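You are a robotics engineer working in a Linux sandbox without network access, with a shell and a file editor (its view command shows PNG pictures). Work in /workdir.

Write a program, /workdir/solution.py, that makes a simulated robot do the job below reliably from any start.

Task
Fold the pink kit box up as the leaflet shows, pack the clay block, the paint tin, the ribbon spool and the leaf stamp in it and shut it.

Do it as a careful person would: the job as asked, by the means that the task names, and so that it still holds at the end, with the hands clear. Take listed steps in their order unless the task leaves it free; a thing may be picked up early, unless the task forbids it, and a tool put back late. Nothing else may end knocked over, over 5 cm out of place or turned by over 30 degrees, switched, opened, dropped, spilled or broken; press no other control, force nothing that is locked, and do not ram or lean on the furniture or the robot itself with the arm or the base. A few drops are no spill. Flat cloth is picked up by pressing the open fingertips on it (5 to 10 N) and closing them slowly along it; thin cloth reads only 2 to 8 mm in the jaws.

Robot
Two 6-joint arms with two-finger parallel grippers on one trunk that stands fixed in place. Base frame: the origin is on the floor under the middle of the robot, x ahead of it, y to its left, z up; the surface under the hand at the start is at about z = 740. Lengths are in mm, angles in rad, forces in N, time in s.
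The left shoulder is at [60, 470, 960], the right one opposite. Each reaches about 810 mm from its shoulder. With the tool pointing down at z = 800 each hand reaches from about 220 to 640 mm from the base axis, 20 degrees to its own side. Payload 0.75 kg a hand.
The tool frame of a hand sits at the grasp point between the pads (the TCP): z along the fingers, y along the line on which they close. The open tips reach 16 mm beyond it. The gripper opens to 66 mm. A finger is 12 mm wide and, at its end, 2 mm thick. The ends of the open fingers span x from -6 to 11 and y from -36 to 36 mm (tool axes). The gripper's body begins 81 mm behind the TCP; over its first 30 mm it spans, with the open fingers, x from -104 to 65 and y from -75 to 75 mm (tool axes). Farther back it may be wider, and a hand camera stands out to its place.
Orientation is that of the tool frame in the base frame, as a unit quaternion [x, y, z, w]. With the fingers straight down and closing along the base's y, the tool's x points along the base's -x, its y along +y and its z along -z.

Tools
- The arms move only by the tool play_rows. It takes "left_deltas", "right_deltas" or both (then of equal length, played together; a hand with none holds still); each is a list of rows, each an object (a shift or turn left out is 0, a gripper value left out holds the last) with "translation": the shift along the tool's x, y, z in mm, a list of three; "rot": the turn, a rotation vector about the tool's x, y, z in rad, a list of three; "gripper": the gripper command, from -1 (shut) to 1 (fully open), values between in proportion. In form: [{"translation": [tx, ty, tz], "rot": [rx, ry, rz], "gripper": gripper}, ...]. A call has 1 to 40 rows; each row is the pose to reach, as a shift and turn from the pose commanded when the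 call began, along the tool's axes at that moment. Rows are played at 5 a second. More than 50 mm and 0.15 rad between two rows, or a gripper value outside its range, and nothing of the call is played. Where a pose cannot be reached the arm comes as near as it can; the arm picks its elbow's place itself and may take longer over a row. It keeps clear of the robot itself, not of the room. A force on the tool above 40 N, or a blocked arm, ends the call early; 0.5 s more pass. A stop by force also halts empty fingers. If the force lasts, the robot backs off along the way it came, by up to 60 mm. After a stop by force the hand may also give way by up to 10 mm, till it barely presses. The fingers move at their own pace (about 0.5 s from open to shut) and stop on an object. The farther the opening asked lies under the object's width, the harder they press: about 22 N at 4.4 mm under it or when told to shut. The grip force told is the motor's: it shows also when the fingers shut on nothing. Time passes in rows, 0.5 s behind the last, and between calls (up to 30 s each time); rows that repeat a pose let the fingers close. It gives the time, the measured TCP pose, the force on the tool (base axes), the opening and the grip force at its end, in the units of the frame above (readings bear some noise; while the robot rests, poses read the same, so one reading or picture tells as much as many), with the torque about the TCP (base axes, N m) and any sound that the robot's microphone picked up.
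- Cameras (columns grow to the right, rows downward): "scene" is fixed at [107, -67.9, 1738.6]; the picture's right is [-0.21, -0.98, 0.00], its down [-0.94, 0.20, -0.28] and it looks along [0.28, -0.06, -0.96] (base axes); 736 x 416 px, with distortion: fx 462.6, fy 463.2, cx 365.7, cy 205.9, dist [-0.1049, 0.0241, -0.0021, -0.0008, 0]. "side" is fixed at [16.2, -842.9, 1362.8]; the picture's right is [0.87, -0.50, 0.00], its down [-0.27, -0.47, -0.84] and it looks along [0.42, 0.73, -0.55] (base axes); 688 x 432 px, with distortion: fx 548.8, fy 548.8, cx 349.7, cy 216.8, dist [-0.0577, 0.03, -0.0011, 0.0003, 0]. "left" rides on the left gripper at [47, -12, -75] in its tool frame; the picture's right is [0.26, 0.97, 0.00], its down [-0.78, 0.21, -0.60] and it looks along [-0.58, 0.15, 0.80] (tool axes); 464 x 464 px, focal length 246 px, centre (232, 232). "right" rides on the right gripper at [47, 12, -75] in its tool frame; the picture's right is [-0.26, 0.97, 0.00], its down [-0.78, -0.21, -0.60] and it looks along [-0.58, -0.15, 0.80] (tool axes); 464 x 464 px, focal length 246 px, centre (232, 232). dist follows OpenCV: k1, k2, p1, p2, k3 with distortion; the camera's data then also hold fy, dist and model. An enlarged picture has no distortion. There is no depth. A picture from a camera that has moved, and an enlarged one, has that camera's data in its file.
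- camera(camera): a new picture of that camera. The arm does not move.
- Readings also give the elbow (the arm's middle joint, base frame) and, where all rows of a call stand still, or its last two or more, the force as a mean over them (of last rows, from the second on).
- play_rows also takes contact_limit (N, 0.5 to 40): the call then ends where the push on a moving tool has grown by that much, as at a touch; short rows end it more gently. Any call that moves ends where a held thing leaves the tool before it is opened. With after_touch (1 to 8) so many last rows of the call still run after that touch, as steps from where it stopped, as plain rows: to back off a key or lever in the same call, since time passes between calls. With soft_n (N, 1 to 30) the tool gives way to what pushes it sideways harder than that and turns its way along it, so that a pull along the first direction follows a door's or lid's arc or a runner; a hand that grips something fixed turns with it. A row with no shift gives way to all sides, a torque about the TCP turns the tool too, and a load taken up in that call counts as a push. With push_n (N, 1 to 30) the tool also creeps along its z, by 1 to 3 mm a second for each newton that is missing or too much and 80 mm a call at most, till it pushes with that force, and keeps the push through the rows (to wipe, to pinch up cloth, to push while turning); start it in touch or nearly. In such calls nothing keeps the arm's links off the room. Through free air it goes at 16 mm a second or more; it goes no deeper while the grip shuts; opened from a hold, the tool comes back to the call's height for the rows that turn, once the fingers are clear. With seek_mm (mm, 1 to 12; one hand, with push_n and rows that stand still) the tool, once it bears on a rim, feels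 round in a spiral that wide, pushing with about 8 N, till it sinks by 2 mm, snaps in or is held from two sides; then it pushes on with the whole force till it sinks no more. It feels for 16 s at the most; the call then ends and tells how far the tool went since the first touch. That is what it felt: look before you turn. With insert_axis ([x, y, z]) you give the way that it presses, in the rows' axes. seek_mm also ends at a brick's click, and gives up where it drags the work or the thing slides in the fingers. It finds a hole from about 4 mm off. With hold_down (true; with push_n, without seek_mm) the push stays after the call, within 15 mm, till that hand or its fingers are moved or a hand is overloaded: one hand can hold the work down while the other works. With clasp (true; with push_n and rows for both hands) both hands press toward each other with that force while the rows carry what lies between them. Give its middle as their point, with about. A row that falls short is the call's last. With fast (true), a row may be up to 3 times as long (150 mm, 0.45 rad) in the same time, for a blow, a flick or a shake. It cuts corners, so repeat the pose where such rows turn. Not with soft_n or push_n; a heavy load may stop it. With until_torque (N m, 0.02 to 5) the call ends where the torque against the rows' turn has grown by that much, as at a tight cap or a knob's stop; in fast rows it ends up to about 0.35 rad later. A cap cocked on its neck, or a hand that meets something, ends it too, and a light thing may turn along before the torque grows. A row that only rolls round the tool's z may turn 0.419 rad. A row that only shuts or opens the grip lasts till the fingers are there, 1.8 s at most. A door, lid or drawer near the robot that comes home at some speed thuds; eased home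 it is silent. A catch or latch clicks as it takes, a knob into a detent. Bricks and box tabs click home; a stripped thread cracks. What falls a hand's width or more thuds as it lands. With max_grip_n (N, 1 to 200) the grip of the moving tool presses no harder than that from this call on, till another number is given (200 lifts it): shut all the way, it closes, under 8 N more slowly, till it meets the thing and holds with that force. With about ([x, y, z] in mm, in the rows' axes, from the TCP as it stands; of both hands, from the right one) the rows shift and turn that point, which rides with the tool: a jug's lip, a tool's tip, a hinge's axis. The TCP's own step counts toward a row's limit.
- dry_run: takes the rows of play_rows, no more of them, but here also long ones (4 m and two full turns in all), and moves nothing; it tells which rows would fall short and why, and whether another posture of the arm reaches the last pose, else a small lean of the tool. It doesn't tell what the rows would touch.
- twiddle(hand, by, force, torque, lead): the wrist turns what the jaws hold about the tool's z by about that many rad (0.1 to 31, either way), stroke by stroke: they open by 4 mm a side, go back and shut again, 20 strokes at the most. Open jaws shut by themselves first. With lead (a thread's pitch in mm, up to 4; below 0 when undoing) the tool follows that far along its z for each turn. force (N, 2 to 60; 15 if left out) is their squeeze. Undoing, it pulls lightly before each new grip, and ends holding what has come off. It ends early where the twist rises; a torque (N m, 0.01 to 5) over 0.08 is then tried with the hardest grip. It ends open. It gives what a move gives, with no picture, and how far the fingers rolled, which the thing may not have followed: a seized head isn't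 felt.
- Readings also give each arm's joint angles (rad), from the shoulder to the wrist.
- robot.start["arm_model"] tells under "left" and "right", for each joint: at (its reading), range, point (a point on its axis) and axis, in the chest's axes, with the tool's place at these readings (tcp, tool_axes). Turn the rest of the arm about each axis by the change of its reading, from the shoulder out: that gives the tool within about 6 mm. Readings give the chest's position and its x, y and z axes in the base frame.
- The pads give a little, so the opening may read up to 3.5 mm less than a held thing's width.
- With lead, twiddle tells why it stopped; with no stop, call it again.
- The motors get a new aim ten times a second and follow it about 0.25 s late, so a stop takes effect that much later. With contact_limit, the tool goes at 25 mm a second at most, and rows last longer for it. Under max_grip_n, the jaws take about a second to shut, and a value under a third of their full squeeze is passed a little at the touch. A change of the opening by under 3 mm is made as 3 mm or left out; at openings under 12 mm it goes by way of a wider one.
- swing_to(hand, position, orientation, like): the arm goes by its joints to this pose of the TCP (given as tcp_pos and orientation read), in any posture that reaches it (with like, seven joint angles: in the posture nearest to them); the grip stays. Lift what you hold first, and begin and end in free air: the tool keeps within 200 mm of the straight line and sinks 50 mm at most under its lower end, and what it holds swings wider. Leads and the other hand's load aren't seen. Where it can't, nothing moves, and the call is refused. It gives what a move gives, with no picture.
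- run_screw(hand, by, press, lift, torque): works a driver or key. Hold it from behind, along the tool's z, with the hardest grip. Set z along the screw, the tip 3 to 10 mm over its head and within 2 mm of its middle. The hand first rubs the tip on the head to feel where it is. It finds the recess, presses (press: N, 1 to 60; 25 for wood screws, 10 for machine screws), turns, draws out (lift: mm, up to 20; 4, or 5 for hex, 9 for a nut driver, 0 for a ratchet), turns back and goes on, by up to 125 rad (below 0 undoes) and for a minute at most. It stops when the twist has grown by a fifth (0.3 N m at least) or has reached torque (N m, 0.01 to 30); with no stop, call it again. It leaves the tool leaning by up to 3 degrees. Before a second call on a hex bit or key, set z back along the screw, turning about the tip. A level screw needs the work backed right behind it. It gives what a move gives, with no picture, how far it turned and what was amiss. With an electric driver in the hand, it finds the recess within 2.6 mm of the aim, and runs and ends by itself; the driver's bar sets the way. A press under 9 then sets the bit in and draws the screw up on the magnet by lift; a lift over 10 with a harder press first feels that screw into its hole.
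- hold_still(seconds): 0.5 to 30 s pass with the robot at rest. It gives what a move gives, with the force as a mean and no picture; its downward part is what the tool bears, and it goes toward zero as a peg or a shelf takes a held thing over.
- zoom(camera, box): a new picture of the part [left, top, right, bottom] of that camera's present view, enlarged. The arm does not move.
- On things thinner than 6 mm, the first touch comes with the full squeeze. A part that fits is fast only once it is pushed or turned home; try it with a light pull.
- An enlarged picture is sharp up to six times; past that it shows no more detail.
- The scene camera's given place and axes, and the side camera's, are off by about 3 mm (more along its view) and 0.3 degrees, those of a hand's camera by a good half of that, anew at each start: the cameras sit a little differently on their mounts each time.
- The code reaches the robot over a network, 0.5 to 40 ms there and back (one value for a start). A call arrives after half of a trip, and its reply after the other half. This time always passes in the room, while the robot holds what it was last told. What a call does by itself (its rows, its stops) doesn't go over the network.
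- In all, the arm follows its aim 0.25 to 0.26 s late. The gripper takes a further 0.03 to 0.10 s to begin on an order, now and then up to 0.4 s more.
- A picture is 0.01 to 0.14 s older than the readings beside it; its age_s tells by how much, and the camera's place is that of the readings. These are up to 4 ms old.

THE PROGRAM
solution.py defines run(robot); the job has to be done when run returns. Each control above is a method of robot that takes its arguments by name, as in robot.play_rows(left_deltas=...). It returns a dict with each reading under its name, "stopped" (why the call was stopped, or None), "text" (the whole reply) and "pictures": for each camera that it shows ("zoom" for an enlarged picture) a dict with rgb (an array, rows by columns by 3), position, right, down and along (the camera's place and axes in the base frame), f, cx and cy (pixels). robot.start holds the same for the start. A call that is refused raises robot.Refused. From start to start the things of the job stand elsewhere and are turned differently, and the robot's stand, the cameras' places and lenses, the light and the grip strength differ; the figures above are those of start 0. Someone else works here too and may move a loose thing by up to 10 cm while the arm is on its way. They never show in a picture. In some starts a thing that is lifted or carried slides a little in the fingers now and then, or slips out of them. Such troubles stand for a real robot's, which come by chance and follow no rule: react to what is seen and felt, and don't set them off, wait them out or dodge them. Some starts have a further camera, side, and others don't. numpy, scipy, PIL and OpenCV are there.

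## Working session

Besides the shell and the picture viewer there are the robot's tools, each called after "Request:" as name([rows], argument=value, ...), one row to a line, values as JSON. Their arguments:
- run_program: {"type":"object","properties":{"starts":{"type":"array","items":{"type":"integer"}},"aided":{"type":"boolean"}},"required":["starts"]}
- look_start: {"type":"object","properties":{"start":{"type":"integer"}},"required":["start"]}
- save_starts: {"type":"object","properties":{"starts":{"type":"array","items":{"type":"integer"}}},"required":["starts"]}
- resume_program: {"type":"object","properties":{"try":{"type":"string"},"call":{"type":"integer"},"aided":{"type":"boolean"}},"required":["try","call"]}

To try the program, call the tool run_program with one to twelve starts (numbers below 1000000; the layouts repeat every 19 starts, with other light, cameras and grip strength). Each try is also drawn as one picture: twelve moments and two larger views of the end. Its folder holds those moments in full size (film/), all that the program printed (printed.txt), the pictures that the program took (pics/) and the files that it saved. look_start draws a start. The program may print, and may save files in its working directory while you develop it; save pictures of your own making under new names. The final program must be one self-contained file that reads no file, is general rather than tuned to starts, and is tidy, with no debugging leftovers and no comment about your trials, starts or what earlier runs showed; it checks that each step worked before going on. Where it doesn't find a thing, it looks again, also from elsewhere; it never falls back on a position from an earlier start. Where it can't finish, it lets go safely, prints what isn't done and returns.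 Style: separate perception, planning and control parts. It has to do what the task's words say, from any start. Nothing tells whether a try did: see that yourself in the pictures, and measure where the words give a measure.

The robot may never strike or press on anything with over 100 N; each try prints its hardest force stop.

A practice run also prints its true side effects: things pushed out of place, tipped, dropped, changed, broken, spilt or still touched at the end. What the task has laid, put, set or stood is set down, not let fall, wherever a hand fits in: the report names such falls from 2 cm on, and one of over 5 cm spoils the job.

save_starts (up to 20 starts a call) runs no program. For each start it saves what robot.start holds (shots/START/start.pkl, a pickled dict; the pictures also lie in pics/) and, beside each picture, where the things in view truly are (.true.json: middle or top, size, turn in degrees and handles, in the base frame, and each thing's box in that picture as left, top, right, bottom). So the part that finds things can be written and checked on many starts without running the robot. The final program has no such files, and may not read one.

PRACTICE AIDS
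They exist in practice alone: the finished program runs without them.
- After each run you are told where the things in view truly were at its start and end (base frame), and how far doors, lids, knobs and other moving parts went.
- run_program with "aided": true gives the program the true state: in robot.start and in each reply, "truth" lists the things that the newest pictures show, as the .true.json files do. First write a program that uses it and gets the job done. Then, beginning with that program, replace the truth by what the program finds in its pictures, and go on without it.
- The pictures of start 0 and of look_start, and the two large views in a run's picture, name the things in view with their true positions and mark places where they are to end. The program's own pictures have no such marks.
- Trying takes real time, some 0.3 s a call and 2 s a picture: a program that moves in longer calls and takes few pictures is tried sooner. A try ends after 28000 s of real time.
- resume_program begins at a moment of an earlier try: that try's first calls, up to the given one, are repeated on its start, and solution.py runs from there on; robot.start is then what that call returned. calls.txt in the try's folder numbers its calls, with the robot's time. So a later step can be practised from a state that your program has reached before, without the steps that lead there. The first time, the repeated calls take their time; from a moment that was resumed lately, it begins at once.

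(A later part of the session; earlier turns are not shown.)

```bash
cd /workdir; sed -n 400,730p src/5_planning.py; cat dev.py
```

```text
def pressing_ways(box, **hand):
    """The lid, with its flap in the box, is pressed shut till its creases have set."""
    shut = on_lid(box, 90, 90, force=0, **hand)
    high, low = (shut._replace(tip=shut.tip + rise * UP, step=step) for rise, step in ((60, 25), (20, 5)))
    return [high] + named("press", [shut._replace(push=-10 * UP, step=6, dwell=SETTING_TIME), shut, low, high])


def shut_ways(box, **hand):
    """The lid is bent over till its flap hangs before the front wall, then on till it is in the box, and pressed shut."""
    return (named("over", lid_ways(box, 50, **hand)) + named("near", [on_lid(box, 90, bent, **hand) for bent in (50, 56, 61)])
            + named("in", [on_lid(box, 90, bent, **hand) for bent in steps(61, 84, 4)]) + pressing_ways(box, **hand)[1:])


def shoehorn_ways(box, along, lean, flip):
    """One finger presses on the front wall's top, and the back of the other scoops the flap into the box.

    The hand leans far out while the flap comes down past the thick part of the finger, and then stands up.
    """
    def way(tilt, force=0.0, rise=0.0, step=4):
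        R = turn(box.v, tilt) @ turn(box.u, lean) @ tool_axes(box.u, 0, 0, flip)
        return by_pad(box.at(86.5, along, 53 + rise + 6 * abs(R[2, 0])), -box.u, R, 9, -force * UP, step)

    last = way(29)
    return (named("down", [way(44, rise=30), way(44, rise=8, step=9)._replace(firm=(box.u,))])
            + named("out", [way(44, 16)]) + named("scoop", [way(tilt, 16) for tilt in steps(44, 29, 3)])
            + named("away", [last, last._replace(tip=last.tip - 50 * last.R[:, 2] + 25 * box.u, step=12)]))


def vantages(hand, points, facing):
    """Places from which a hand's camera looks down on one of the points, turned about that far."""
    def ways(_, point, R):
        return [Way(point + 120 * UP + 45 * unit(R[:, 0] * [1, 1, 0]), R, OPEN)]

    return [Stroke(hand, partial(ways, point=point, R=tool_axes(heading(90 + facing + closing), pitch, lean)),
                   (abs(pitch) + abs(lean - 10) + abs(closing)) / 8)
            for point, closing, pitch, lean in itertools.product(points, (-15, 0, 15), (0, 20, -20), (0, 20, -20))]


def towing(stroke, goal):
    """A stroke that goes on, with its last hold, till the box is at the goal."""
    def ways(box):
        return stroke.ways(box) + [stroke.ways(between(box, goal, part))[-1] for part in (0.5, 1)]

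    return stroke._replace(ways=ways)


def variants(ways, alongs, leans=LEANS, hands=HANDS, **fixed):
    """All the ways of making a stroke, the later places along the hinge costing more."""
    return [Stroke(hand, partial(ways, along=along, lean=lean, flip=flip, **fixed), abs(lean) / 4 + rank)
            for hand, (rank, along), lean, flip in itertools.product(hands, enumerate(alongs), leans, (1, -1))]


def raisings(name, alongs, **fixed):
    return [stroke for twist in (1, -1)
            for stroke in variants(raise_ways, alongs, (0, 15 * twist), name=name, twist=twist, **fixed)]


# ---- two hands on the box

# What two hands are to do together: one of the strokes, which takes the folds through the stages,
# and one of the holds. With `close`, the holding fingers may touch standing card.
Work = namedtuple("Work", "strokes holds stages close", defaults=(False,))


def pair_up(arms, work, box, obstacles):
    """The best stroke and hold for some work."""
    clouds = [box.bent(stage).cloud() for stage in [{}] + work.stages]
    upright = standing(np.vstack(clouds))
    if np.any((upright[:, 0] < CHEST + 2) & (upright[:, 2] > TABLE_Z + 20)):
        raise NoRoom("the card would meet the robot's chest")
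    still = clouds[0][np.linalg.norm(clouds[-1] - clouds[0], axis=1) < 15]
    workers = feasible(arms, work.strokes, box, Room(obstacles, still))
    hands = {OTHER[plan.stroke.hand] for plan in workers[:30]}
    room = Room(obstacles, upright) if work.close else Room(np.vstack([obstacles, upright]))
    return best_pair(workers, feasible(arms, [hold for hold in work.holds if hold.hand in hands], box, room))


def side_work(mark):
    name, sign = "side" + mark, SIGN[mark]
    u = 40 if sign > 0 else 0
    spots = holding_spots("base", (u, 134 * sign), (-40, 0, 40), (-10 * sign, -25 * sign, -38 * sign))
    return Work(raisings(name, (-u * sign,), size=(48, 177, 38), last=130, dwell=SETTING_TIME),
                presses(HANDS, spots), [{name: 78}])


def front_ear_work(mark):
    name, sign = "front ear" + mark, SIGN[mark]
    spots = [(u, -sign * v, 0) for u in (0, -30, -60) for v in (20, 50)]
    strokes = [stroke._replace(cost=stroke.cost + abs(sway) / 6) for sway in (0, -15, -30, -45)
               for stroke in variants(ear_ways, (40, 32), LEANS, name=name, last=138, sway=sway)]
    return Work(strokes, presses(HANDS, spots), [{name: 70}])


def front_work():
    spots = holding_spots("base", (140, 0), (-35, -15, 5, 25), (-40, 0, 40))
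    return Work(raisings("front", (0,), size=(101.5, 173, 38), last=92, gap=OPEN), presses(HANDS, spots), [{"front": 44}])


def roll_work():
    return Work(variants(roll_ways, (-35, -28, -42), (0, 10), ["left"]),
                variants(prop_ways, (-15, -30, -45), LEANS[:5], ["right"]), [TRAY], close=True)


def back_ear_work(mark):
    name, sign = "back ear" + mark, SIGN[mark]
    spots = [(u, -sign * v, 0) for u in (40, 10, -170, -200) for v in (20, 50)]
    return Work(postures(tuck_ways, HANDS, most=30, name=name), presses(HANDS, spots), [{name: 92}])


def wing_work(mark):
    name, sign = "wing" + mark, SIGN[mark]
    spots = holding_spots("lid", (-205, 124 * sign), (-185, -205, -225), (0, -12 * sign, -26 * sign))
    return Work(raisings(name, (-21 * sign,), size=(41.3, 160, 31), last=170), presses(HANDS, spots), [{name: 88}])


def flap_work():
    spots = [(u, v, abs(v + 20) / 8) for u in (-190, -210, -230) for v in (-40, -20, 0, 20)]
    return Work(raisings("flap", (30, 0), size=(40, 160, 30), last=150), presses(HANDS, spots), [{"flap": 76}])


def lid_work(strokes, last):
    spots = [(u, v, 0) for u in (20, 40) for v in (20, 40)]
    return Work(strokes, presses(["left"], spots), [{"back": bent} for bent in steps(0, last, 20)])


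def lid_pushes(ways):
    return [stroke for closing in (0, 90) for stroke in variants(ways, (0, -25, 25), LEANS, ["right"], closing=closing)]


def shut_work():
    return Work(lid_pushes(shut_ways), variants(shoehorn_ways, (30, 0, 50), LEANS[:5], ["left"]),
                [{"back": 90, "lid": 70}], close=True)


# ---- where the box lies for the work

TRAY = {"side+": 89, "side-": 89, "front ear+": 90, "front ear-": 90, "front": 90, "top": 86, "inner": 93}
WALLS_UP = {"side+": 75, "side-": 75, "front ear+": 70, "front ear-": 70}

# A place: the box as it arrives there, and the spots (u, v) beside it that the fingers need.
Place = namedtuple("Place", "box spots")
PLACES = SIDES_PLACE, FRONT_PLACE, BACK_PLACE, PACK_PLACE = (
    Place(box_on_table(182, 333, 45), [(0, -152), (40, 152)]),
    Place(box_on_table(224, 284, 45, WALLS_UP), [(212, 0)]),
    Place(box_on_table(398, 317, 45, TRAY), [(-205, -142), (-205, 142)]),
    Place(box_on_table(282, 295, 60, TRAY | {"back ear+": 92, "back ear-": 92, "wing+": 88, "wing-": 88, "flap": 76}), []))
NUDGES = ((0, 0, 0), (10, -10, 0), (-10, 10, 0), (0, 0, 5), (0, 0, -5), (-12, -8, 0), (12, 8, 0))
SLIDE_SPOTS = {"left": [("front", 120, 60), ("base", 70, 70), ("base", 45, 35), ("inner", 160, 40)],
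               "right": [("side-", -30, -100), ("side-", 30, -100), ("base", -50, -40), ("back", -110, -30)]}


def around(place, box):
    """The box at a place, and then a little off it."""
    return [box.moved(*(place.box.origin + along * ALONG + across * ACROSS)[:2], place.box.yaw + twist)
            for along, across, twist in NUDGES]


def lies_at(box, goal, shift, twist):
    return np.linalg.norm(goal.origin - box.origin) < shift and abs(twist_to(box, goal)) < twist


def swept_by(box, goal, place):
    """The points that the box and the fingers pass over on the way to a goal at a place, and from there on."""
    later = [p for p in itertools.dropwhile(lambda p: p is not place, PLACES)]
    stops = [box, goal] + [p.box for p in later[1:]]
    clouds = [between(start.bent(end.angles), end, part).cloud()
              for start, end in zip(stops, stops[1:]) for part in np.linspace(0, 1, 6)]
    return np.vstack(clouds + [stop.at(*spot) for stop, p in zip(stops[1:], later) for spot in p.spots])


def plan_place(arms, work, place, box, obstacles):
    """Where at a place the box is to lie so that there is room for some work."""
    for goal in around(place, box):
        with contextlib.suppress(NoRoom):
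            pair_up(arms, work, goal, obstacles)
            return goal
    raise NoRoom("the box finds no place with room for this step")


def dragged(paths):
    """The paths of two pressing hands, kept in step and drawing along their way."""
    shifts = {hand: ways[-1].tip - ways[0].tip for hand, ways in paths.items()}
    lengths = {hand: max(np.linalg.norm(shift), 5) for hand, shift in shifts.items()}
    count = max(lengths.values()) // 12 + 2
    return {hand: [way._replace(push=way.push + 0.35 * SLIDE_FORCE * shifts[hand] / lengths[hand],
                                step=lengths[hand] / count + 0.01) for way in ways] for hand, ways in paths.items()}


def plan_slide(arms, box, goal, room):
    """Strokes with which both hands press on the flat card and slide it to a goal."""
    flat = [name for name, (R, _) in box.frames().items() if R[2, 2] > 0.997]
    spots = {hand: [(u, v, rank) for rank, (panel, u, v) in enumerate(SLIDE_SPOTS[hand]) if panel in flat] for hand in HANDS}
    strokes = [[towing(press, goal) for press in presses([hand], spots[hand], SLIDE_FORCE)] for hand in HANDS]
    return best_pair(*(feasible(arms, one_hand, box, room) for one_hand in strokes))


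# ---- strokes on the things

HOVER, TAKING_SLACK, LEAVING_SLACK, SWEEP_MARGIN = 72.0, 22.0, 9.0, 9.0
Grip = namedtuple("Grip", "closing pitch lean flip")  # closing counts from the thing's length


def squared(thing, grip):
    """The grip once the closing jaws have turned the thing square between them."""
    return grip if thing.kind.round else grip._replace(closing=90 * round(grip.closing / 90))


def grip_width(thing, grip):
    return thing.kind.size[0 if squared(thing, grip).closing % 180 == 0 else 1]


def grip_ways(thing, grip, slack, rise):
    """Down around a thing, with the fingers `slack` wider than it."""
    R = tool_axes(heading(thing.yaw + grip.closing), *grip[1:])
    gap = min(OPEN, grip_width(thing, grip) + slack)
    tip = thing.foot + (4 + 6 * abs(R[2, 0]) + gap / 2 * abs(R[2, 1])) * UP
    return [Way(tip + rise * UP, R, gap), Way(tip + 24 * UP, R, gap, step=20), Way(tip, R, gap, step=8)]


def putting_ways(thing, grip):
    """Down with a thing till it stands."""
    *above, down = (way._replace(gap=0) for way in grip_ways(thing, grip, 0, 40 if thing.foot[2] == TABLE_Z else HOVER))
    return above + [down, down._replace(push=-2 * UP)]


def leaving_ways(thing, grip):
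    high, low, down = grip_ways(thing, grip, LEAVING_SLACK, HOVER)
    return [down] * 3 + [low._replace(step=10), high]


def grips(thing):
    closings = range(0, 360, 30) if thing.kind.round else (90, 270) if thing.kind.size[0] > 56 else range(0, 360, 90)
    skews, pitches = ((0,), (0,)) if thing.kind.round else ((0, 16, -16), (0, 8, -8))
    return [Grip(closing + skew, pitch, lean, 1)
            for closing, skew, pitch, lean in itertools.product(closings, skews, pitches, LEANS + (38, -38))]


def grip_cost(thing, grip):
    skew, lengthwise = grip.closing - squared(thing, grip).closing, grip_width(thing, grip) > min(thing.kind.size[:2])
    return abs(grip.lean) / 4 + abs(grip.pitch) + abs(skew) * 0.7 + 3 * lengthwise


def best_transfer(arms, thing, targets, room):
    """A stroke that takes the thing, its grip, and the target where the same grip sets it down.

    targets are pairs of the thing as it is to lie and the cost of that.
    """
    def stroke(hand, grip, slack, cost):
        return Stroke(hand, partial(grip_ways, grip=grip, slack=slack, rise=HOVER), cost)

    takes = feasible(arms, [stroke(hand, grip, TAKING_SLACK, grip_cost(thing, grip))
                            for hand in HANDS for grip in grips(thing)], thing, room)
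    choice, best_score = None, -np.inf
    for take in takes[:12]:
        grip = squared(thing, take.stroke.ways.keywords["grip"])
        for target, cost in sorted(targets, key=lambda pair: pair[1]):
            cost += abs((target.yaw - thing.yaw + 180) % 360 - 180) / 60
            if take.score + BEST_SCORE - cost > best_score + 1:
                for put in feasible(arms, [stroke(take.stroke.hand, grip, LEAVING_SLACK, cost)], target, room):
                    if take.score + put.score > best_score:
                        choice, best_score = (take.stroke, grip, target), take.score + put.score
    if choice is None:
        raise NoRoom(f"no hand can take the {thing.name} to its place")
    return choice


def plan_transfer(arms, thing, targets, box, others):
    """Like best_transfer, but by way of a stop that both hands reach where no hand can go straight there."""
    room = Room(np.vstack([others, standing(box.cloud())]))
    try:
        return best_transfer(arms, thing, targets, room)
    except NoRoom:
        for stop in stops(thing, box, others)[:12]:
            with contextlib.suppress(NoRoom):
                first = best_transfer(arms, thing, turned(stop, 0), room)
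                best_transfer(arms, first[2], targets, room)
                return first
        raise


def turned(thing, cost):
    return [(thing._replace(yaw=thing.yaw + twist), cost) for twist in range(-180, 180, 30)]


def table_spots(spacing):
    return [on_table(along, across) for along in np.arange(-40, WALL - 55, spacing)
            for across in np.arange(TABLE_EDGE + 40, 640, spacing)]


def gaps_to(points, spots):
    return cKDTree(np.vstack([points, [[0, 0, 0]]])[:, :2]).query(np.array(spots)[:, :2])[0]


def parking_spots(thing, swept, others):
    """Places on the table, within reach, that are clear of what the box will sweep and of other things."""
    spots = table_spots(12)
    rooms = np.minimum(gaps_to(swept, spots) - SWEEP_MARGIN - 7, gaps_to(others, spots) - 12) - thing.radius
    reaches = cdist(spots, list(SHOULDER.values())).min(1)
    costs = cdist(spots, [thing.foot])[:, 0] / 25 - np.minimum(rooms, 20) / 4 + np.maximum(reaches - 620, 0) / 10
    return [target for spot, room, reach, cost in zip(spots, rooms, reaches, costs)
            if room > 0 and reach < 730 and spot[0] > CHEST + 100
            for target in turned(thing._replace(foot=spot), cost)]


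def stops(thing, box, others):
    """Places on the bare table or the middle of the flat card, those nearest to both shoulders first."""
    spots, card = table_spots(28), box.cloud()
    clear = gaps_to(np.vstack([others, standing(card)]), spots) > thing.radius + 25
    bare = gaps_to(card, spots) > thing.radius + 10
    on_card = np.abs(box.local(np.array(spots))[:, :2] - [40, 0]).max(1) < 55
    spots = [np.r_[spot[:2], box.floor(spot)] for spot, good in zip(spots, clear & (bare | on_card)) if good and spot[0] > CHEST + 100]
    return [thing._replace(foot=spot) for spot in sorted(spots, key=lambda spot: cdist([spot], list(SHOULDER.values())).max())]


def packing_spots(thing, box, others):
    """Places in the quarters of the tray that are still free."""
    targets = []
    for u, v, du, dv in itertools.product((-42, 28), (-38, 38), (0, -7, 7), (0, -6, 6)):
        for twist in range(0, 360, 30 if thing.kind.size[0] < 56 else 90):
            target = thing._replace(foot=box.at(u + du, v + dv, CARD), yaw=box.yaw + twist)
            room = min(box.room_left(target), gaps_to(others, target.cloud()).min() - 4)
            if room > 4:
                targets.append((target, np.hypot(du, dv) / 6 - min(room, 12) / 2))
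    return targets
"""development harness: runs stages of the job from src/, with checkpoints and comparisons with the truth"""
import glob,pickle,copy,os,sys,time,traceback,types
M=types.ModuleType('job'); sys.modules['job']=M
exec(compile(''.join(open(f).read() for f in sorted(glob.glob('/workdir/src/[1-9]*.py'))),'ALL','exec'),M.__dict__)
globals().update({k:v for k,v in M.__dict__.items() if not k.startswith('__')})
np.set_printoptions(precision=1,suppress=True,linewidth=220)
TN={'side-':'left side','side+':'right side','front ear-':'left front ear','front ear+':'right front ear','back ear-':'left back ear','back ear+':'right back ear','front':'front wall','top':'wall top','inner':'inner wall','back':'back wall','lid':'lid','wing-':'left lid wing','wing+':'right lid wing','flap':'lid flap'}
class Proxy:
    def __init__(s,r,n=0): s.r=r; s.n=n; s.start=r.start; s.Refused=r.Refused; s.truth={}; s.time=0; s.note(r.start); s.log=open('log.txt','a')
    def note(s,rep):
        for t in rep.get('truth') or []: s.truth[t['name']]=t
        s.time=rep.get('time',s.time); s.last=rep
    def __getattr__(s,k):
        def f(*a,**kw):
            s.n+=1; rep=getattr(s.r,k)(*a,**kw); s.note(rep)
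            for l in rep.get('text','').split('\n'):
                if l.startswith('heard'): (L if 'click' in l else print)('   [%d] %s'%(s.n,l[:110]))
            return rep
        return f
def L(*a): print(*a,file=open('log.txt','a'))
def st(p): return np.array([p@ALONG,p@ACROSS])
def tr(r,k): return r.truth.get('pink kit box '+TN.get(k,'-'),{}).get('now',np.nan)
SEEN={}
def state(job,tag=''):
    r=job.rig.robot; b=job.box; t=r.truth.get('pink kit box'); e=''
    if t: e='err %s'%np.r_[b.origin[:2]-t['centre'][:2],(b.yaw+90-t['yaw']+180)%360-180]
    (L if QUIET else print)(tag,'#%d t=%.0f'%(r.n,r.time),'box',st(b.origin),'%.1f'%b.yaw,e,' '.join('%s=%.0f/%.0f'%(k.replace(' ear','E'),a,tr(r,k)) for k,a in b.angles.items() if (abs(a)>1 or abs(tr(r,k))>2) and (abs(a-SEEN.get(k,(0,0))[0])>2 or abs(tr(r,k)-SEEN.get(k,(0,0))[1])>2)))
    SEEN.update({k:(a,tr(r,k)) for k,a in b.angles.items()})
def save(job,name):
    r=job.rig.robot; job.rig.robot=None; pickle.dump((job,r.n),open(f'ck_{name}.pkl','wb')); job.rig.robot=r
def load(robot,path):
    job,n=pickle.load(open(path,'rb')); job.rig.robot=Proxy(robot,n); job.rig.__dict__.setdefault('clicks',0)
    if 'scene' not in job.__dict__:
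        job.scene=M.Scene(); job.scene.belief,job.scene.loose,job.scene.leaflet=job.belief,job.things,job.leaflet; job.back_raised=False
    if 'things' in job.scene.__dict__:
        job.scene.loose,job.scene.packed={},{}
        for t in job.scene.__dict__.pop('things').values(): job.scene.note(t)
    job.scene.__dict__.setdefault('most_twist',60)
    for a in job.arms.values(): a.__dict__.setdefault('command',a.loaded+a.lead)
    SEEN.update({k:(a,np.nan) for k,a in job.box.angles.items()}); return job
NOW=[]
def dump(b,shots,g):
    if not NOW or len(g)<2 or os.environ.get('PAR'): return
    r=NOW[0]; sh=[]
    for s in shots:
        v=copy.copy(s.view); v.smooth=None; v.rgb=cv2.imencode('.png',v.rgb)[1]; v.pink,v.green=np.packbits(v.pink),np.packbits(v.green); sh.append(s._replace(view=v))
    pickle.dump((b,sh,g,{k:tr(r,k) for k in TN}),open('ch_%03d.pkl'%r.n,'wb'))
def hook():
    obs=M.Belief.observe; ch=M.Belief.choose; inside=[]
    def observe(s,shot):
        f=obs(s,shot); L('  try' if inside else 'look',shot.camera,f.matched,round(f.share,2),'sur %.1f'%f.surprise,*(['m',int(misfit(s.corrected(shot),s.box))] if inside else [f.values[:3],np.degrees(f.values[3:6])]),f.values[6:],'' if f.good else 'POOR'); return f
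    M.Belief.observe=observe
    def choose(s,shots,g,*a):
        dump(s,shots,g); inside.append(1); r=ch(s,shots,g,*a); inside.pop(); L('chose',r,len(g),{k:round(s.box.angles[k]) for x in g for k in x}); return r
    M.Belief.choose=choose
    sh=M.Scene.shows
    def shows(s,shot,folds):
        v=s.belief.corrected(shot); b=s.box; r=sh(s,shot,folds)
        L('shows',r,{k:round(a) for k,a in folds.items()},[int(misfit(v,b.bent({n:b.angles[n]+p*(a-b.angles[n]) for n,a in folds.items()}))) for p in (0,.15,.3,.6,.8,1,1.2)]); return r
    M.Scene.shows=shows
    play=M.Rig.play
    def p(s,paths,**k):
        try: play(s,paths,**k)
        except M.Trouble as e: L('T STOP',str(e)[:150]); raise
        finally: L('#%d'%s.robot.n,*['%s n=%d tip %s z%.1f miss %s gap %.1f'%(h,len(r),st(s.arms[h].tip),s.arms[h].tip[2]-740,s.arms[h].tip-s.arms[h].goal.tip,s.arms[h].gap)+' F%.0f,%.0f,%.0f g%.0f'%(*(np.array(s.robot.last.get(h+'_wrist_force',[0,0,0]))@s.arms[h].belief.box.R),s.robot.last.get(h+'_gripper_force',0)) for h,r in paths.items()],' '.join('%s=%.0f'%(k.replace(' ear','E'),tr(s.robot,k)) for k in TN if abs(tr(s.robot,k))>2))
    M.Rig.play=p
    bp=M.best_pair
    def b(f,s):
        L('plans',len(f),len(s)); r=bp(f,s); L('pair',*[(x.hand,getattr(x.ways,'keywords',None)) for x in r]); return r
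    M.best_pair=b
    bt=M.plan_transfer
    def t(arms,thing,*a):
        r=bt(arms,thing,*a); L('transfer',thing.name,st(thing.foot),'->',st(r[2].foot),r[0].hand,tuple(r[1]),'%.0f'%(r[2].yaw-thing.yaw)); return r
    M.plan_transfer=t
    ft=M.find_thing
    def f(v,name,*a):
        r=ft(v,name,*a); L('thing',name,a[1],st(r[0].foot),r[0].yaw,'%.2f'%r[1]); return r
    M.find_thing=f
hook()
NAMES='side- side+ fear- fear+ front roll bear- bear+ wing+ wing- flap lift back pack shut press'.split()
QUIET=[]
def stages(robot,names,ck=None):
    """names: 'begin', step names or ranges 'a..b' of NAMES, or functions(job)"""
    job=load(robot,ck) if ck else M.Job(Proxy(robot)); todo=[]; NOW[:]=[job.rig.robot]
    for n in names: todo+=NAMES[NAMES.index(n.split('..')[0]):NAMES.index(n.split('..')[1])+1] if isinstance(n,str) and '..' in n else [n]
    steps=dict(zip(NAMES,job.steps()))
    try:
        for n in todo:
            t0=time.process_time(); L('STAGE',n)
            if n in steps: job.carry_out(steps[n])
            elif isinstance(n,str): getattr(job,n)()
            else: n(job); n=n.__name__
            state(job,n+' cpu%.0f'%(time.process_time()-t0)); save(job,n)
        if QUIET: print('finished')
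    except Exception as e:
        del QUIET[:]; print(e if isinstance(e,M.Trouble) else traceback.format_exc()[-700:]); state(job,'FAILED in %s'%n)
    return job
def why(job,strokes,subject,room):
    for s in strokes:
        ways=s.ways(subject); k=getattr(s.ways,'keywords',{})
        try: rows=[Row(job.arms[s.hand].joints(w.tip,w.R),w.gap,NO_FORCE) for w in ways]
        except Trouble: continue
        q=np.array([r.q for r in rows]); sl=np.minimum(q-JOINT_LOW,JOINT_HIGH-q); i,j=np.unravel_index(sl.argmin(),sl.shape)
        c,r=job.arms[s.hand].spheres(rows); f=FINGERS
        parts=dict(chest=np.maximum(c[...,0]-CHEST,c[...,2]-880)-15-r,wall=WALL-8-c@ALONG-r,fing=room.for_fingers.query(c[:,:f])[0]-r[:,:f],body=room.for_body.query(c[:,f:])[0]-r[:,f:]-6,table=c[:,f:,2]-740-r[:,f:]-6)
        print(s.hand,{a:b for a,b in k.items() if a not in('size','name','last')},'slack %.2f way%d q%d'%(sl.min(),i,j+1),' '.join('%s %.0f@%d,%d'%(n,p.min(),*np.unravel_index(p.argmin(),p.shape)) for n,p in parts.items() if p.min()<20))
def trace(job,names,chunk=1):
    """from now on strokes run in short calls and are logged"""
    r=job.rig.robot; stroke=M.Rig.stroke.__wrapped__ if hasattr(M.Rig.stroke,'__wrapped__') else M.Rig.stroke; play=M.Rig.play; ctx={}
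    def s(rig,hand,ways,holder_=None,shows=None):
        holder=holder_ or OTHER[hand]
        ctx.update(hand=hand,holder=holder,box=job.box,c0=np.array(r.truth['pink kit box']['centre']),h0=rig.arms[holder].tip,y0=r.truth['pink kit box']['yaw'])
        def p(rig,paths,**k):
            for i in range(0,len(paths[hand]),chunk):
                play(rig,{h:x[i:i+chunk] for h,x in paths.items()},**k); A=rig.arms[hand]; b=ctx['box']; t=r.truth['pink kit box']
                I=lambda v:','.join('%d'%round(x) for x in v); L('T at',I(b.local(A.tip)),'push',I(A.goal.push@b.R),'lag',I((A.goal.tip-A.tip)@b.R),'gap %.0f/%.0f'%(A.aim.gap,A.gap),'|',' '.join('%.0f'%tr(r,n) for n in names),'| box',I((t['centre']-ctx['c0'])@b.R),'%.0f'%(t['yaw']-ctx['y0']),'F %.0f %.0f'%tuple(np.linalg.norm(r.last[h+'_wrist_force']) for h in (hand,holder)))
                if ctx.get('joints') or getattr(M,'JOINTS',0): L('J q',np.round(1000*A.q).astype(int),'err',np.round(1000*(A.q-A.aim.q)).astype(int),'load',np.round(1000*(A.loaded-A.aim.q)).astype(int),'lead',np.round(1000*A.lead).astype(int),'F',np.array(r.last[hand+'_wrist_force'])@b.R)
        M.Rig.play=p
        try: stroke(rig,hand,ways,holder_,shows)
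        finally: M.Rig.play=play
    s.__wrapped__=stroke; M.Rig.stroke=s
def untrace(job): M.Rig.stroke=M.Rig.stroke.__wrapped__
def sync(job):
    """a replay may have gone otherwise than the first run: take new bearings"""
    for h in HANDS: job.arms[h].read(job.rig.robot.start); job.arms[h].lose_track(); job.rig.regain_track(h)
    job.survey()
def show(job,tag):
    r=job.rig.robot; job.rig.shoot('scene'); T=r.truth; z=lambda n:T['pink kit box '+n]['centre'][2]
    L('T',tag,'t=%.0f'%r.time,'lid z',z('lid'),'flap z',z('lid flap'),*['%s=%.1f'%(n,tr(r,n)) for n in ('back','lid','flap','wing-','wing+','back ear+','back ear-')])
```

```bash
cd /workdir; sed -n 36,80p src/6_job.py; cat sum.sh rl.sh; cat tmp/ed.py; cat tmp/full.py; ./rl.sh 064_start5 '#143' '#165' | cut -c1-250 | head -70
```

```text
        lifts = variants(lid_lift_ways, (-250, -235), (25, 15), ["right"], last=60)
        return [
            fold("raising the right-hand wall", SIDES_PLACE, side_work("-"), "side-", (78, 8, 40), 60),
            fold("raising the left-hand wall", SIDES_PLACE, side_work("+"), "side+", (78, 8, 40), 60),
            ear("folding the right-hand front ear", SIDES_PLACE, front_ear_work("-"), "front ear-", 68),
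            ear("folding the left-hand front ear", SIDES_PLACE, front_ear_work("+"), "front ear+", 68),
            fold("raising the front wall", FRONT_PLACE, front_work(), "front", (44, 8), 30),
            Step("rolling the front wall over", self.lock_front, [ROLLED] + UNROLLED, self.tray_locked, 7, TRAY),
            ear("folding the right-hand back ear", FRONT_PLACE, back_ear_work("-"), "back ear-", 92, 30),
            ear("folding the left-hand back ear", BACK_PLACE, back_ear_work("+"), "back ear+", 92, 30),
            fold("folding the left-hand wing", BACK_PLACE, wing_work("+"), "wing+", (88, 8, 50), 83),
            fold("folding the right-hand wing", BACK_PLACE, wing_work("-"), "wing-", (88, 8, 50), 83),
            fold("folding the flap", BACK_PLACE, flap_work(), "flap", (76, 8, 45), 68),
            Step("lifting the lid", partial(self.fold, PACK_PLACE, lid_work(lifts, 60)),
                 [{"back": LIFTED_REST, "lid": -2}], lambda: self.lid_slope() > 6),
            Step("raising the back wall", self.raise_back, [{"back": BACK_REST, "lid": -2}], lambda: self.back_raised),
            Step("packing the things", self.pack_next, [], lambda: not self.unpacked(), 14),
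            Step("shutting the lid", self.shut_lid,
                 [{"back": back, "lid": lid} for back, lid in ((88, 92), (85, 68), (80, 45), (45, 30), (BACK_REST, 0))],
                 lambda: self.lid_slope() > 166),
            Step("pressing the lid down", self.press_lid, [{"back": 88, "lid": 92}], lambda: self.lid_slope() > 175),
        ]

    def begin(self):
        for hand in HANDS:
            self.rig.regain_track(hand)
        self.survey()
        self.calibrate()

    def carry_out(self, step):
        """Do a step, look whether it worked, and do it again if not."""
        for _ in range(step.attempts):
            if step.done():
                break
            unchanged = [{name: self.box.angles[name] for name in folds} for folds in step.outcomes[:1]]
            guesses = step.outcomes + unchanged
            try:
                step.act()
            except Trouble as trouble:
                print(f"{step.task}: {trouble}")
                guesses = unchanged + step.outcomes
                self.let_go()
            self.review(guesses)
        if not step.done():
            raise Trouble(f"{step.task} did not work")
#!/bin/bash
# sum.sh run : one line of stage results per start
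for d in /workdir/runs/$1_start*; do echo "== ${d##*_}: $(grep -h " cpu" $d/log.txt | sed -E 's/ cpu[0-9]+//; s/ t=[0-9]+ box \[[^]]*\] [-0-9.]+ err \[[^]]*\]//; s/frontE/E/g; s/backE/bE/g; s/side([-+])=/s\1=/g; s/ $//' | awk "/^${2:-begin}/,0" | tr '\n' '|' | cut -c1-${W:-500})"; done
#!/bin/bash
# rl.sh run from-pattern : compact log of one hand's moves (H=left|right)
d=$(ls -d /workdir/runs/*$1 | tail -1); o=${O:-right}
awk "/$2/,/${3:-ZZZ}/" $d/log.txt | grep -v "try\|^thing\|^plans" | sed -E "s/  */ /g; s/\[ /[/g; s/ $o n=[0-9]+ tip \[[^]]*\] z[-0-9.]+ miss \[[^]]*\] gap [-0-9.]+ (F[-0-9,]+) g[-0-9]+/ |\1/; s/(left|right) n=[0-9]+ tip //; s/frontE/E/g; s/a move ended early: stopped in//; s/; the comm.*//; s/\.[0-9]([] ])/\1/g" | cut -c1-${W:-130}
import re
def sub(path,old,new,count=1):
    s=open('/workdir/'+path).read()
    assert s.count(old)>=1,(path,old[:60])
    assert count!=1 or s.count(old)==1,('many',path,old[:60])
    open('/workdir/'+path,'w').write(s.replace(old,new))
def redef(path,name,new,indent=''):
    """replace a def (up to the next def/blank top-level line of the same indent)"""
    s=open('/workdir/'+path).read()
    m=re.search(r'^%sdef %s\(.*?(?=^\n*(?:%s)\S|\Z)'%(indent,name,'|'.join([indent,''])),s[0:],re.S|re.M)
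    i=m.start(); j=re.search(r'\n\n+(?=(?:%s)\S)|\n\Z'%('|'.join([indent,''])),s[i:]).start()+i
    open('/workdir/'+path,'w').write(s[:i]+new.strip('\n')+s[j:])
G,V,B,C,P,J='src/1_geometry.py src/2_vision.py src/3_belief.py src/4_control.py src/5_planning.py src/6_job.py'.split()
exec(open('/workdir/dev.py').read())
QUIET.append(1)
def run(robot):
    stages(robot,['begin','side-..press'])
front cpu9 #143 t=382 box [227 290] 45 err [1 5 0] front=47/44 side+=78/69 side-=72/67
STAGE roll
pair ('left', {'along': -42, 'lean': 0, 'flip': -1}) ('right', {'along': -45, 'lean': -20, 'flip': 1})
#144 |F-7,-1,3 side-=67 side+=69 E-=66 E+=67 front=44
#145 [403 197] z87 miss [1 1 0] gap 55 F-3,6,3 g0 side-=67 side+=69 E-=66 E+=67 front=44
look left 202 0.82 sur 1 [-1 0 -0] [0 0 -0] [0 0 -0. 0 -0 -0] 
look right 240 0.76 sur 2 [-1 1 0] [0 -0. 0] [0 -0 0. -0 0. -1] 
#148 |F-9,-4,20 side-=91 side+=69 E-=87 E+=66 front=35
#149 [377 203] z59 miss [12 5 9] gap 55 F11,1,3 g1 |F-9,-2,23 side-=92 side+=69 E-=88 E+=67 front=44 top=2 inner=2
#150 [378 203] z56 miss [17 8 11] gap 55 F12,8,12 g2 |F-9,-3,25 side-=92 side+=69 E-=88 E+=66 front=38 top=8 inner=8
#151 [363 203] z51 miss [11 1 9] gap 56 F5,-5,8 g3 |F-8,-3,27 side-=92 side+=69 E-=88 E+=66 front=17 top=31 inner=37
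#152 [345 200. ] z54 miss [5 -4 9] gap 59 F3,-10,-1 g2 |F-7,-1,21 side-=92 side+=69 E-=88 E+=66 front=26 top=30 inner=47
#153 [352. 198] z54 miss [5 -4 9] gap 59 F1,-6,2 g3 |F-8,-2,21 side-=92 side+=69 E-=88 E+=66 front=26 top=26 inner=44
#154 [354 198] z54 miss [5. -4 10] gap 59 F2,-4,5 g2 |F-8,-2,22 side-=92 side+=69 E-=88 E+=66 front=26 top=26 inner=42
#155 [344. 196] z55 miss [3 -3 7] gap 63 F2,-7,-1 g2 |F-8,-2,21 side-=92 side+=69 E-=88 E+=66 front=32 top=27 inner=45
#156 [330 196] z58 miss [2 -4 6] gap 66 F3,-10,-1 g0 |F-7,-3,21 side-=92 side+=69 E-=88 E+=66 front=43 top=26 inner=44
#157 [318 195] z59 miss [-0. -3 4] gap 66 F2,-7,-3 g0 |F-7,-3,21 side-=92 side+=69 E-=89 E+=72 front=52 top=27 inner=45
#158 [318 195] z59 miss [-1 -2 2. ] gap 66 F-0,3,-2 g0 |F-6,-3,21 side-=92 side+=69 E-=89 E+=78 front=64 top=20 inner=32
#159 [319 196] z59 miss [-1 -2 0] gap 66 F1,3,-3 g0 |F-8,-2,22 side-=92 side+=69 E-=89 E+=78 front=65 top=19 inner=31
#160 [319 205] z62 miss [-2 -2 0] gap 66 F0,8,3 g0 |F-8,-2,22 side-=92 side+=69 E-=89 E+=79 front=66 top=17 inner=28
#161 [320 215. ] z62 miss [-2 -1 0] gap 66 F0,7,3 g0 |F-7,-2,22 side-=92 side+=74 E-=89 E+=82 front=66 top=16 inner=27
#162 [319 223] z62 miss [-3 -2. -0] gap 66 F-0,9,3 g0 |F-7,-3,23 side-=92 side+=86 E-=89 E+=87 front=68 top=16 inner=27
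#163 [302 225] z62 miss [-6 -5 -0] gap 62 F0,7,4 g0 |F-8,-4,19 side-=92 side+=91 E-=89 E+=89 front=83 top=16 inner=27
#164 [304 224] z63 miss [-8. -7 -0. ] gap 62 F-2,7,3 g1 |F-6,-4,20 side-=92 side+=90 E-=89 E+=89 front=82 top=16 inner=27
#165 [306 224] z63 miss [-8 -7 0] gap 62 F-2,7,3 g1 |F-7,-5,20 side-=92 side+=90 E-=89 E+=89 front=81 top=16 inner=27
```

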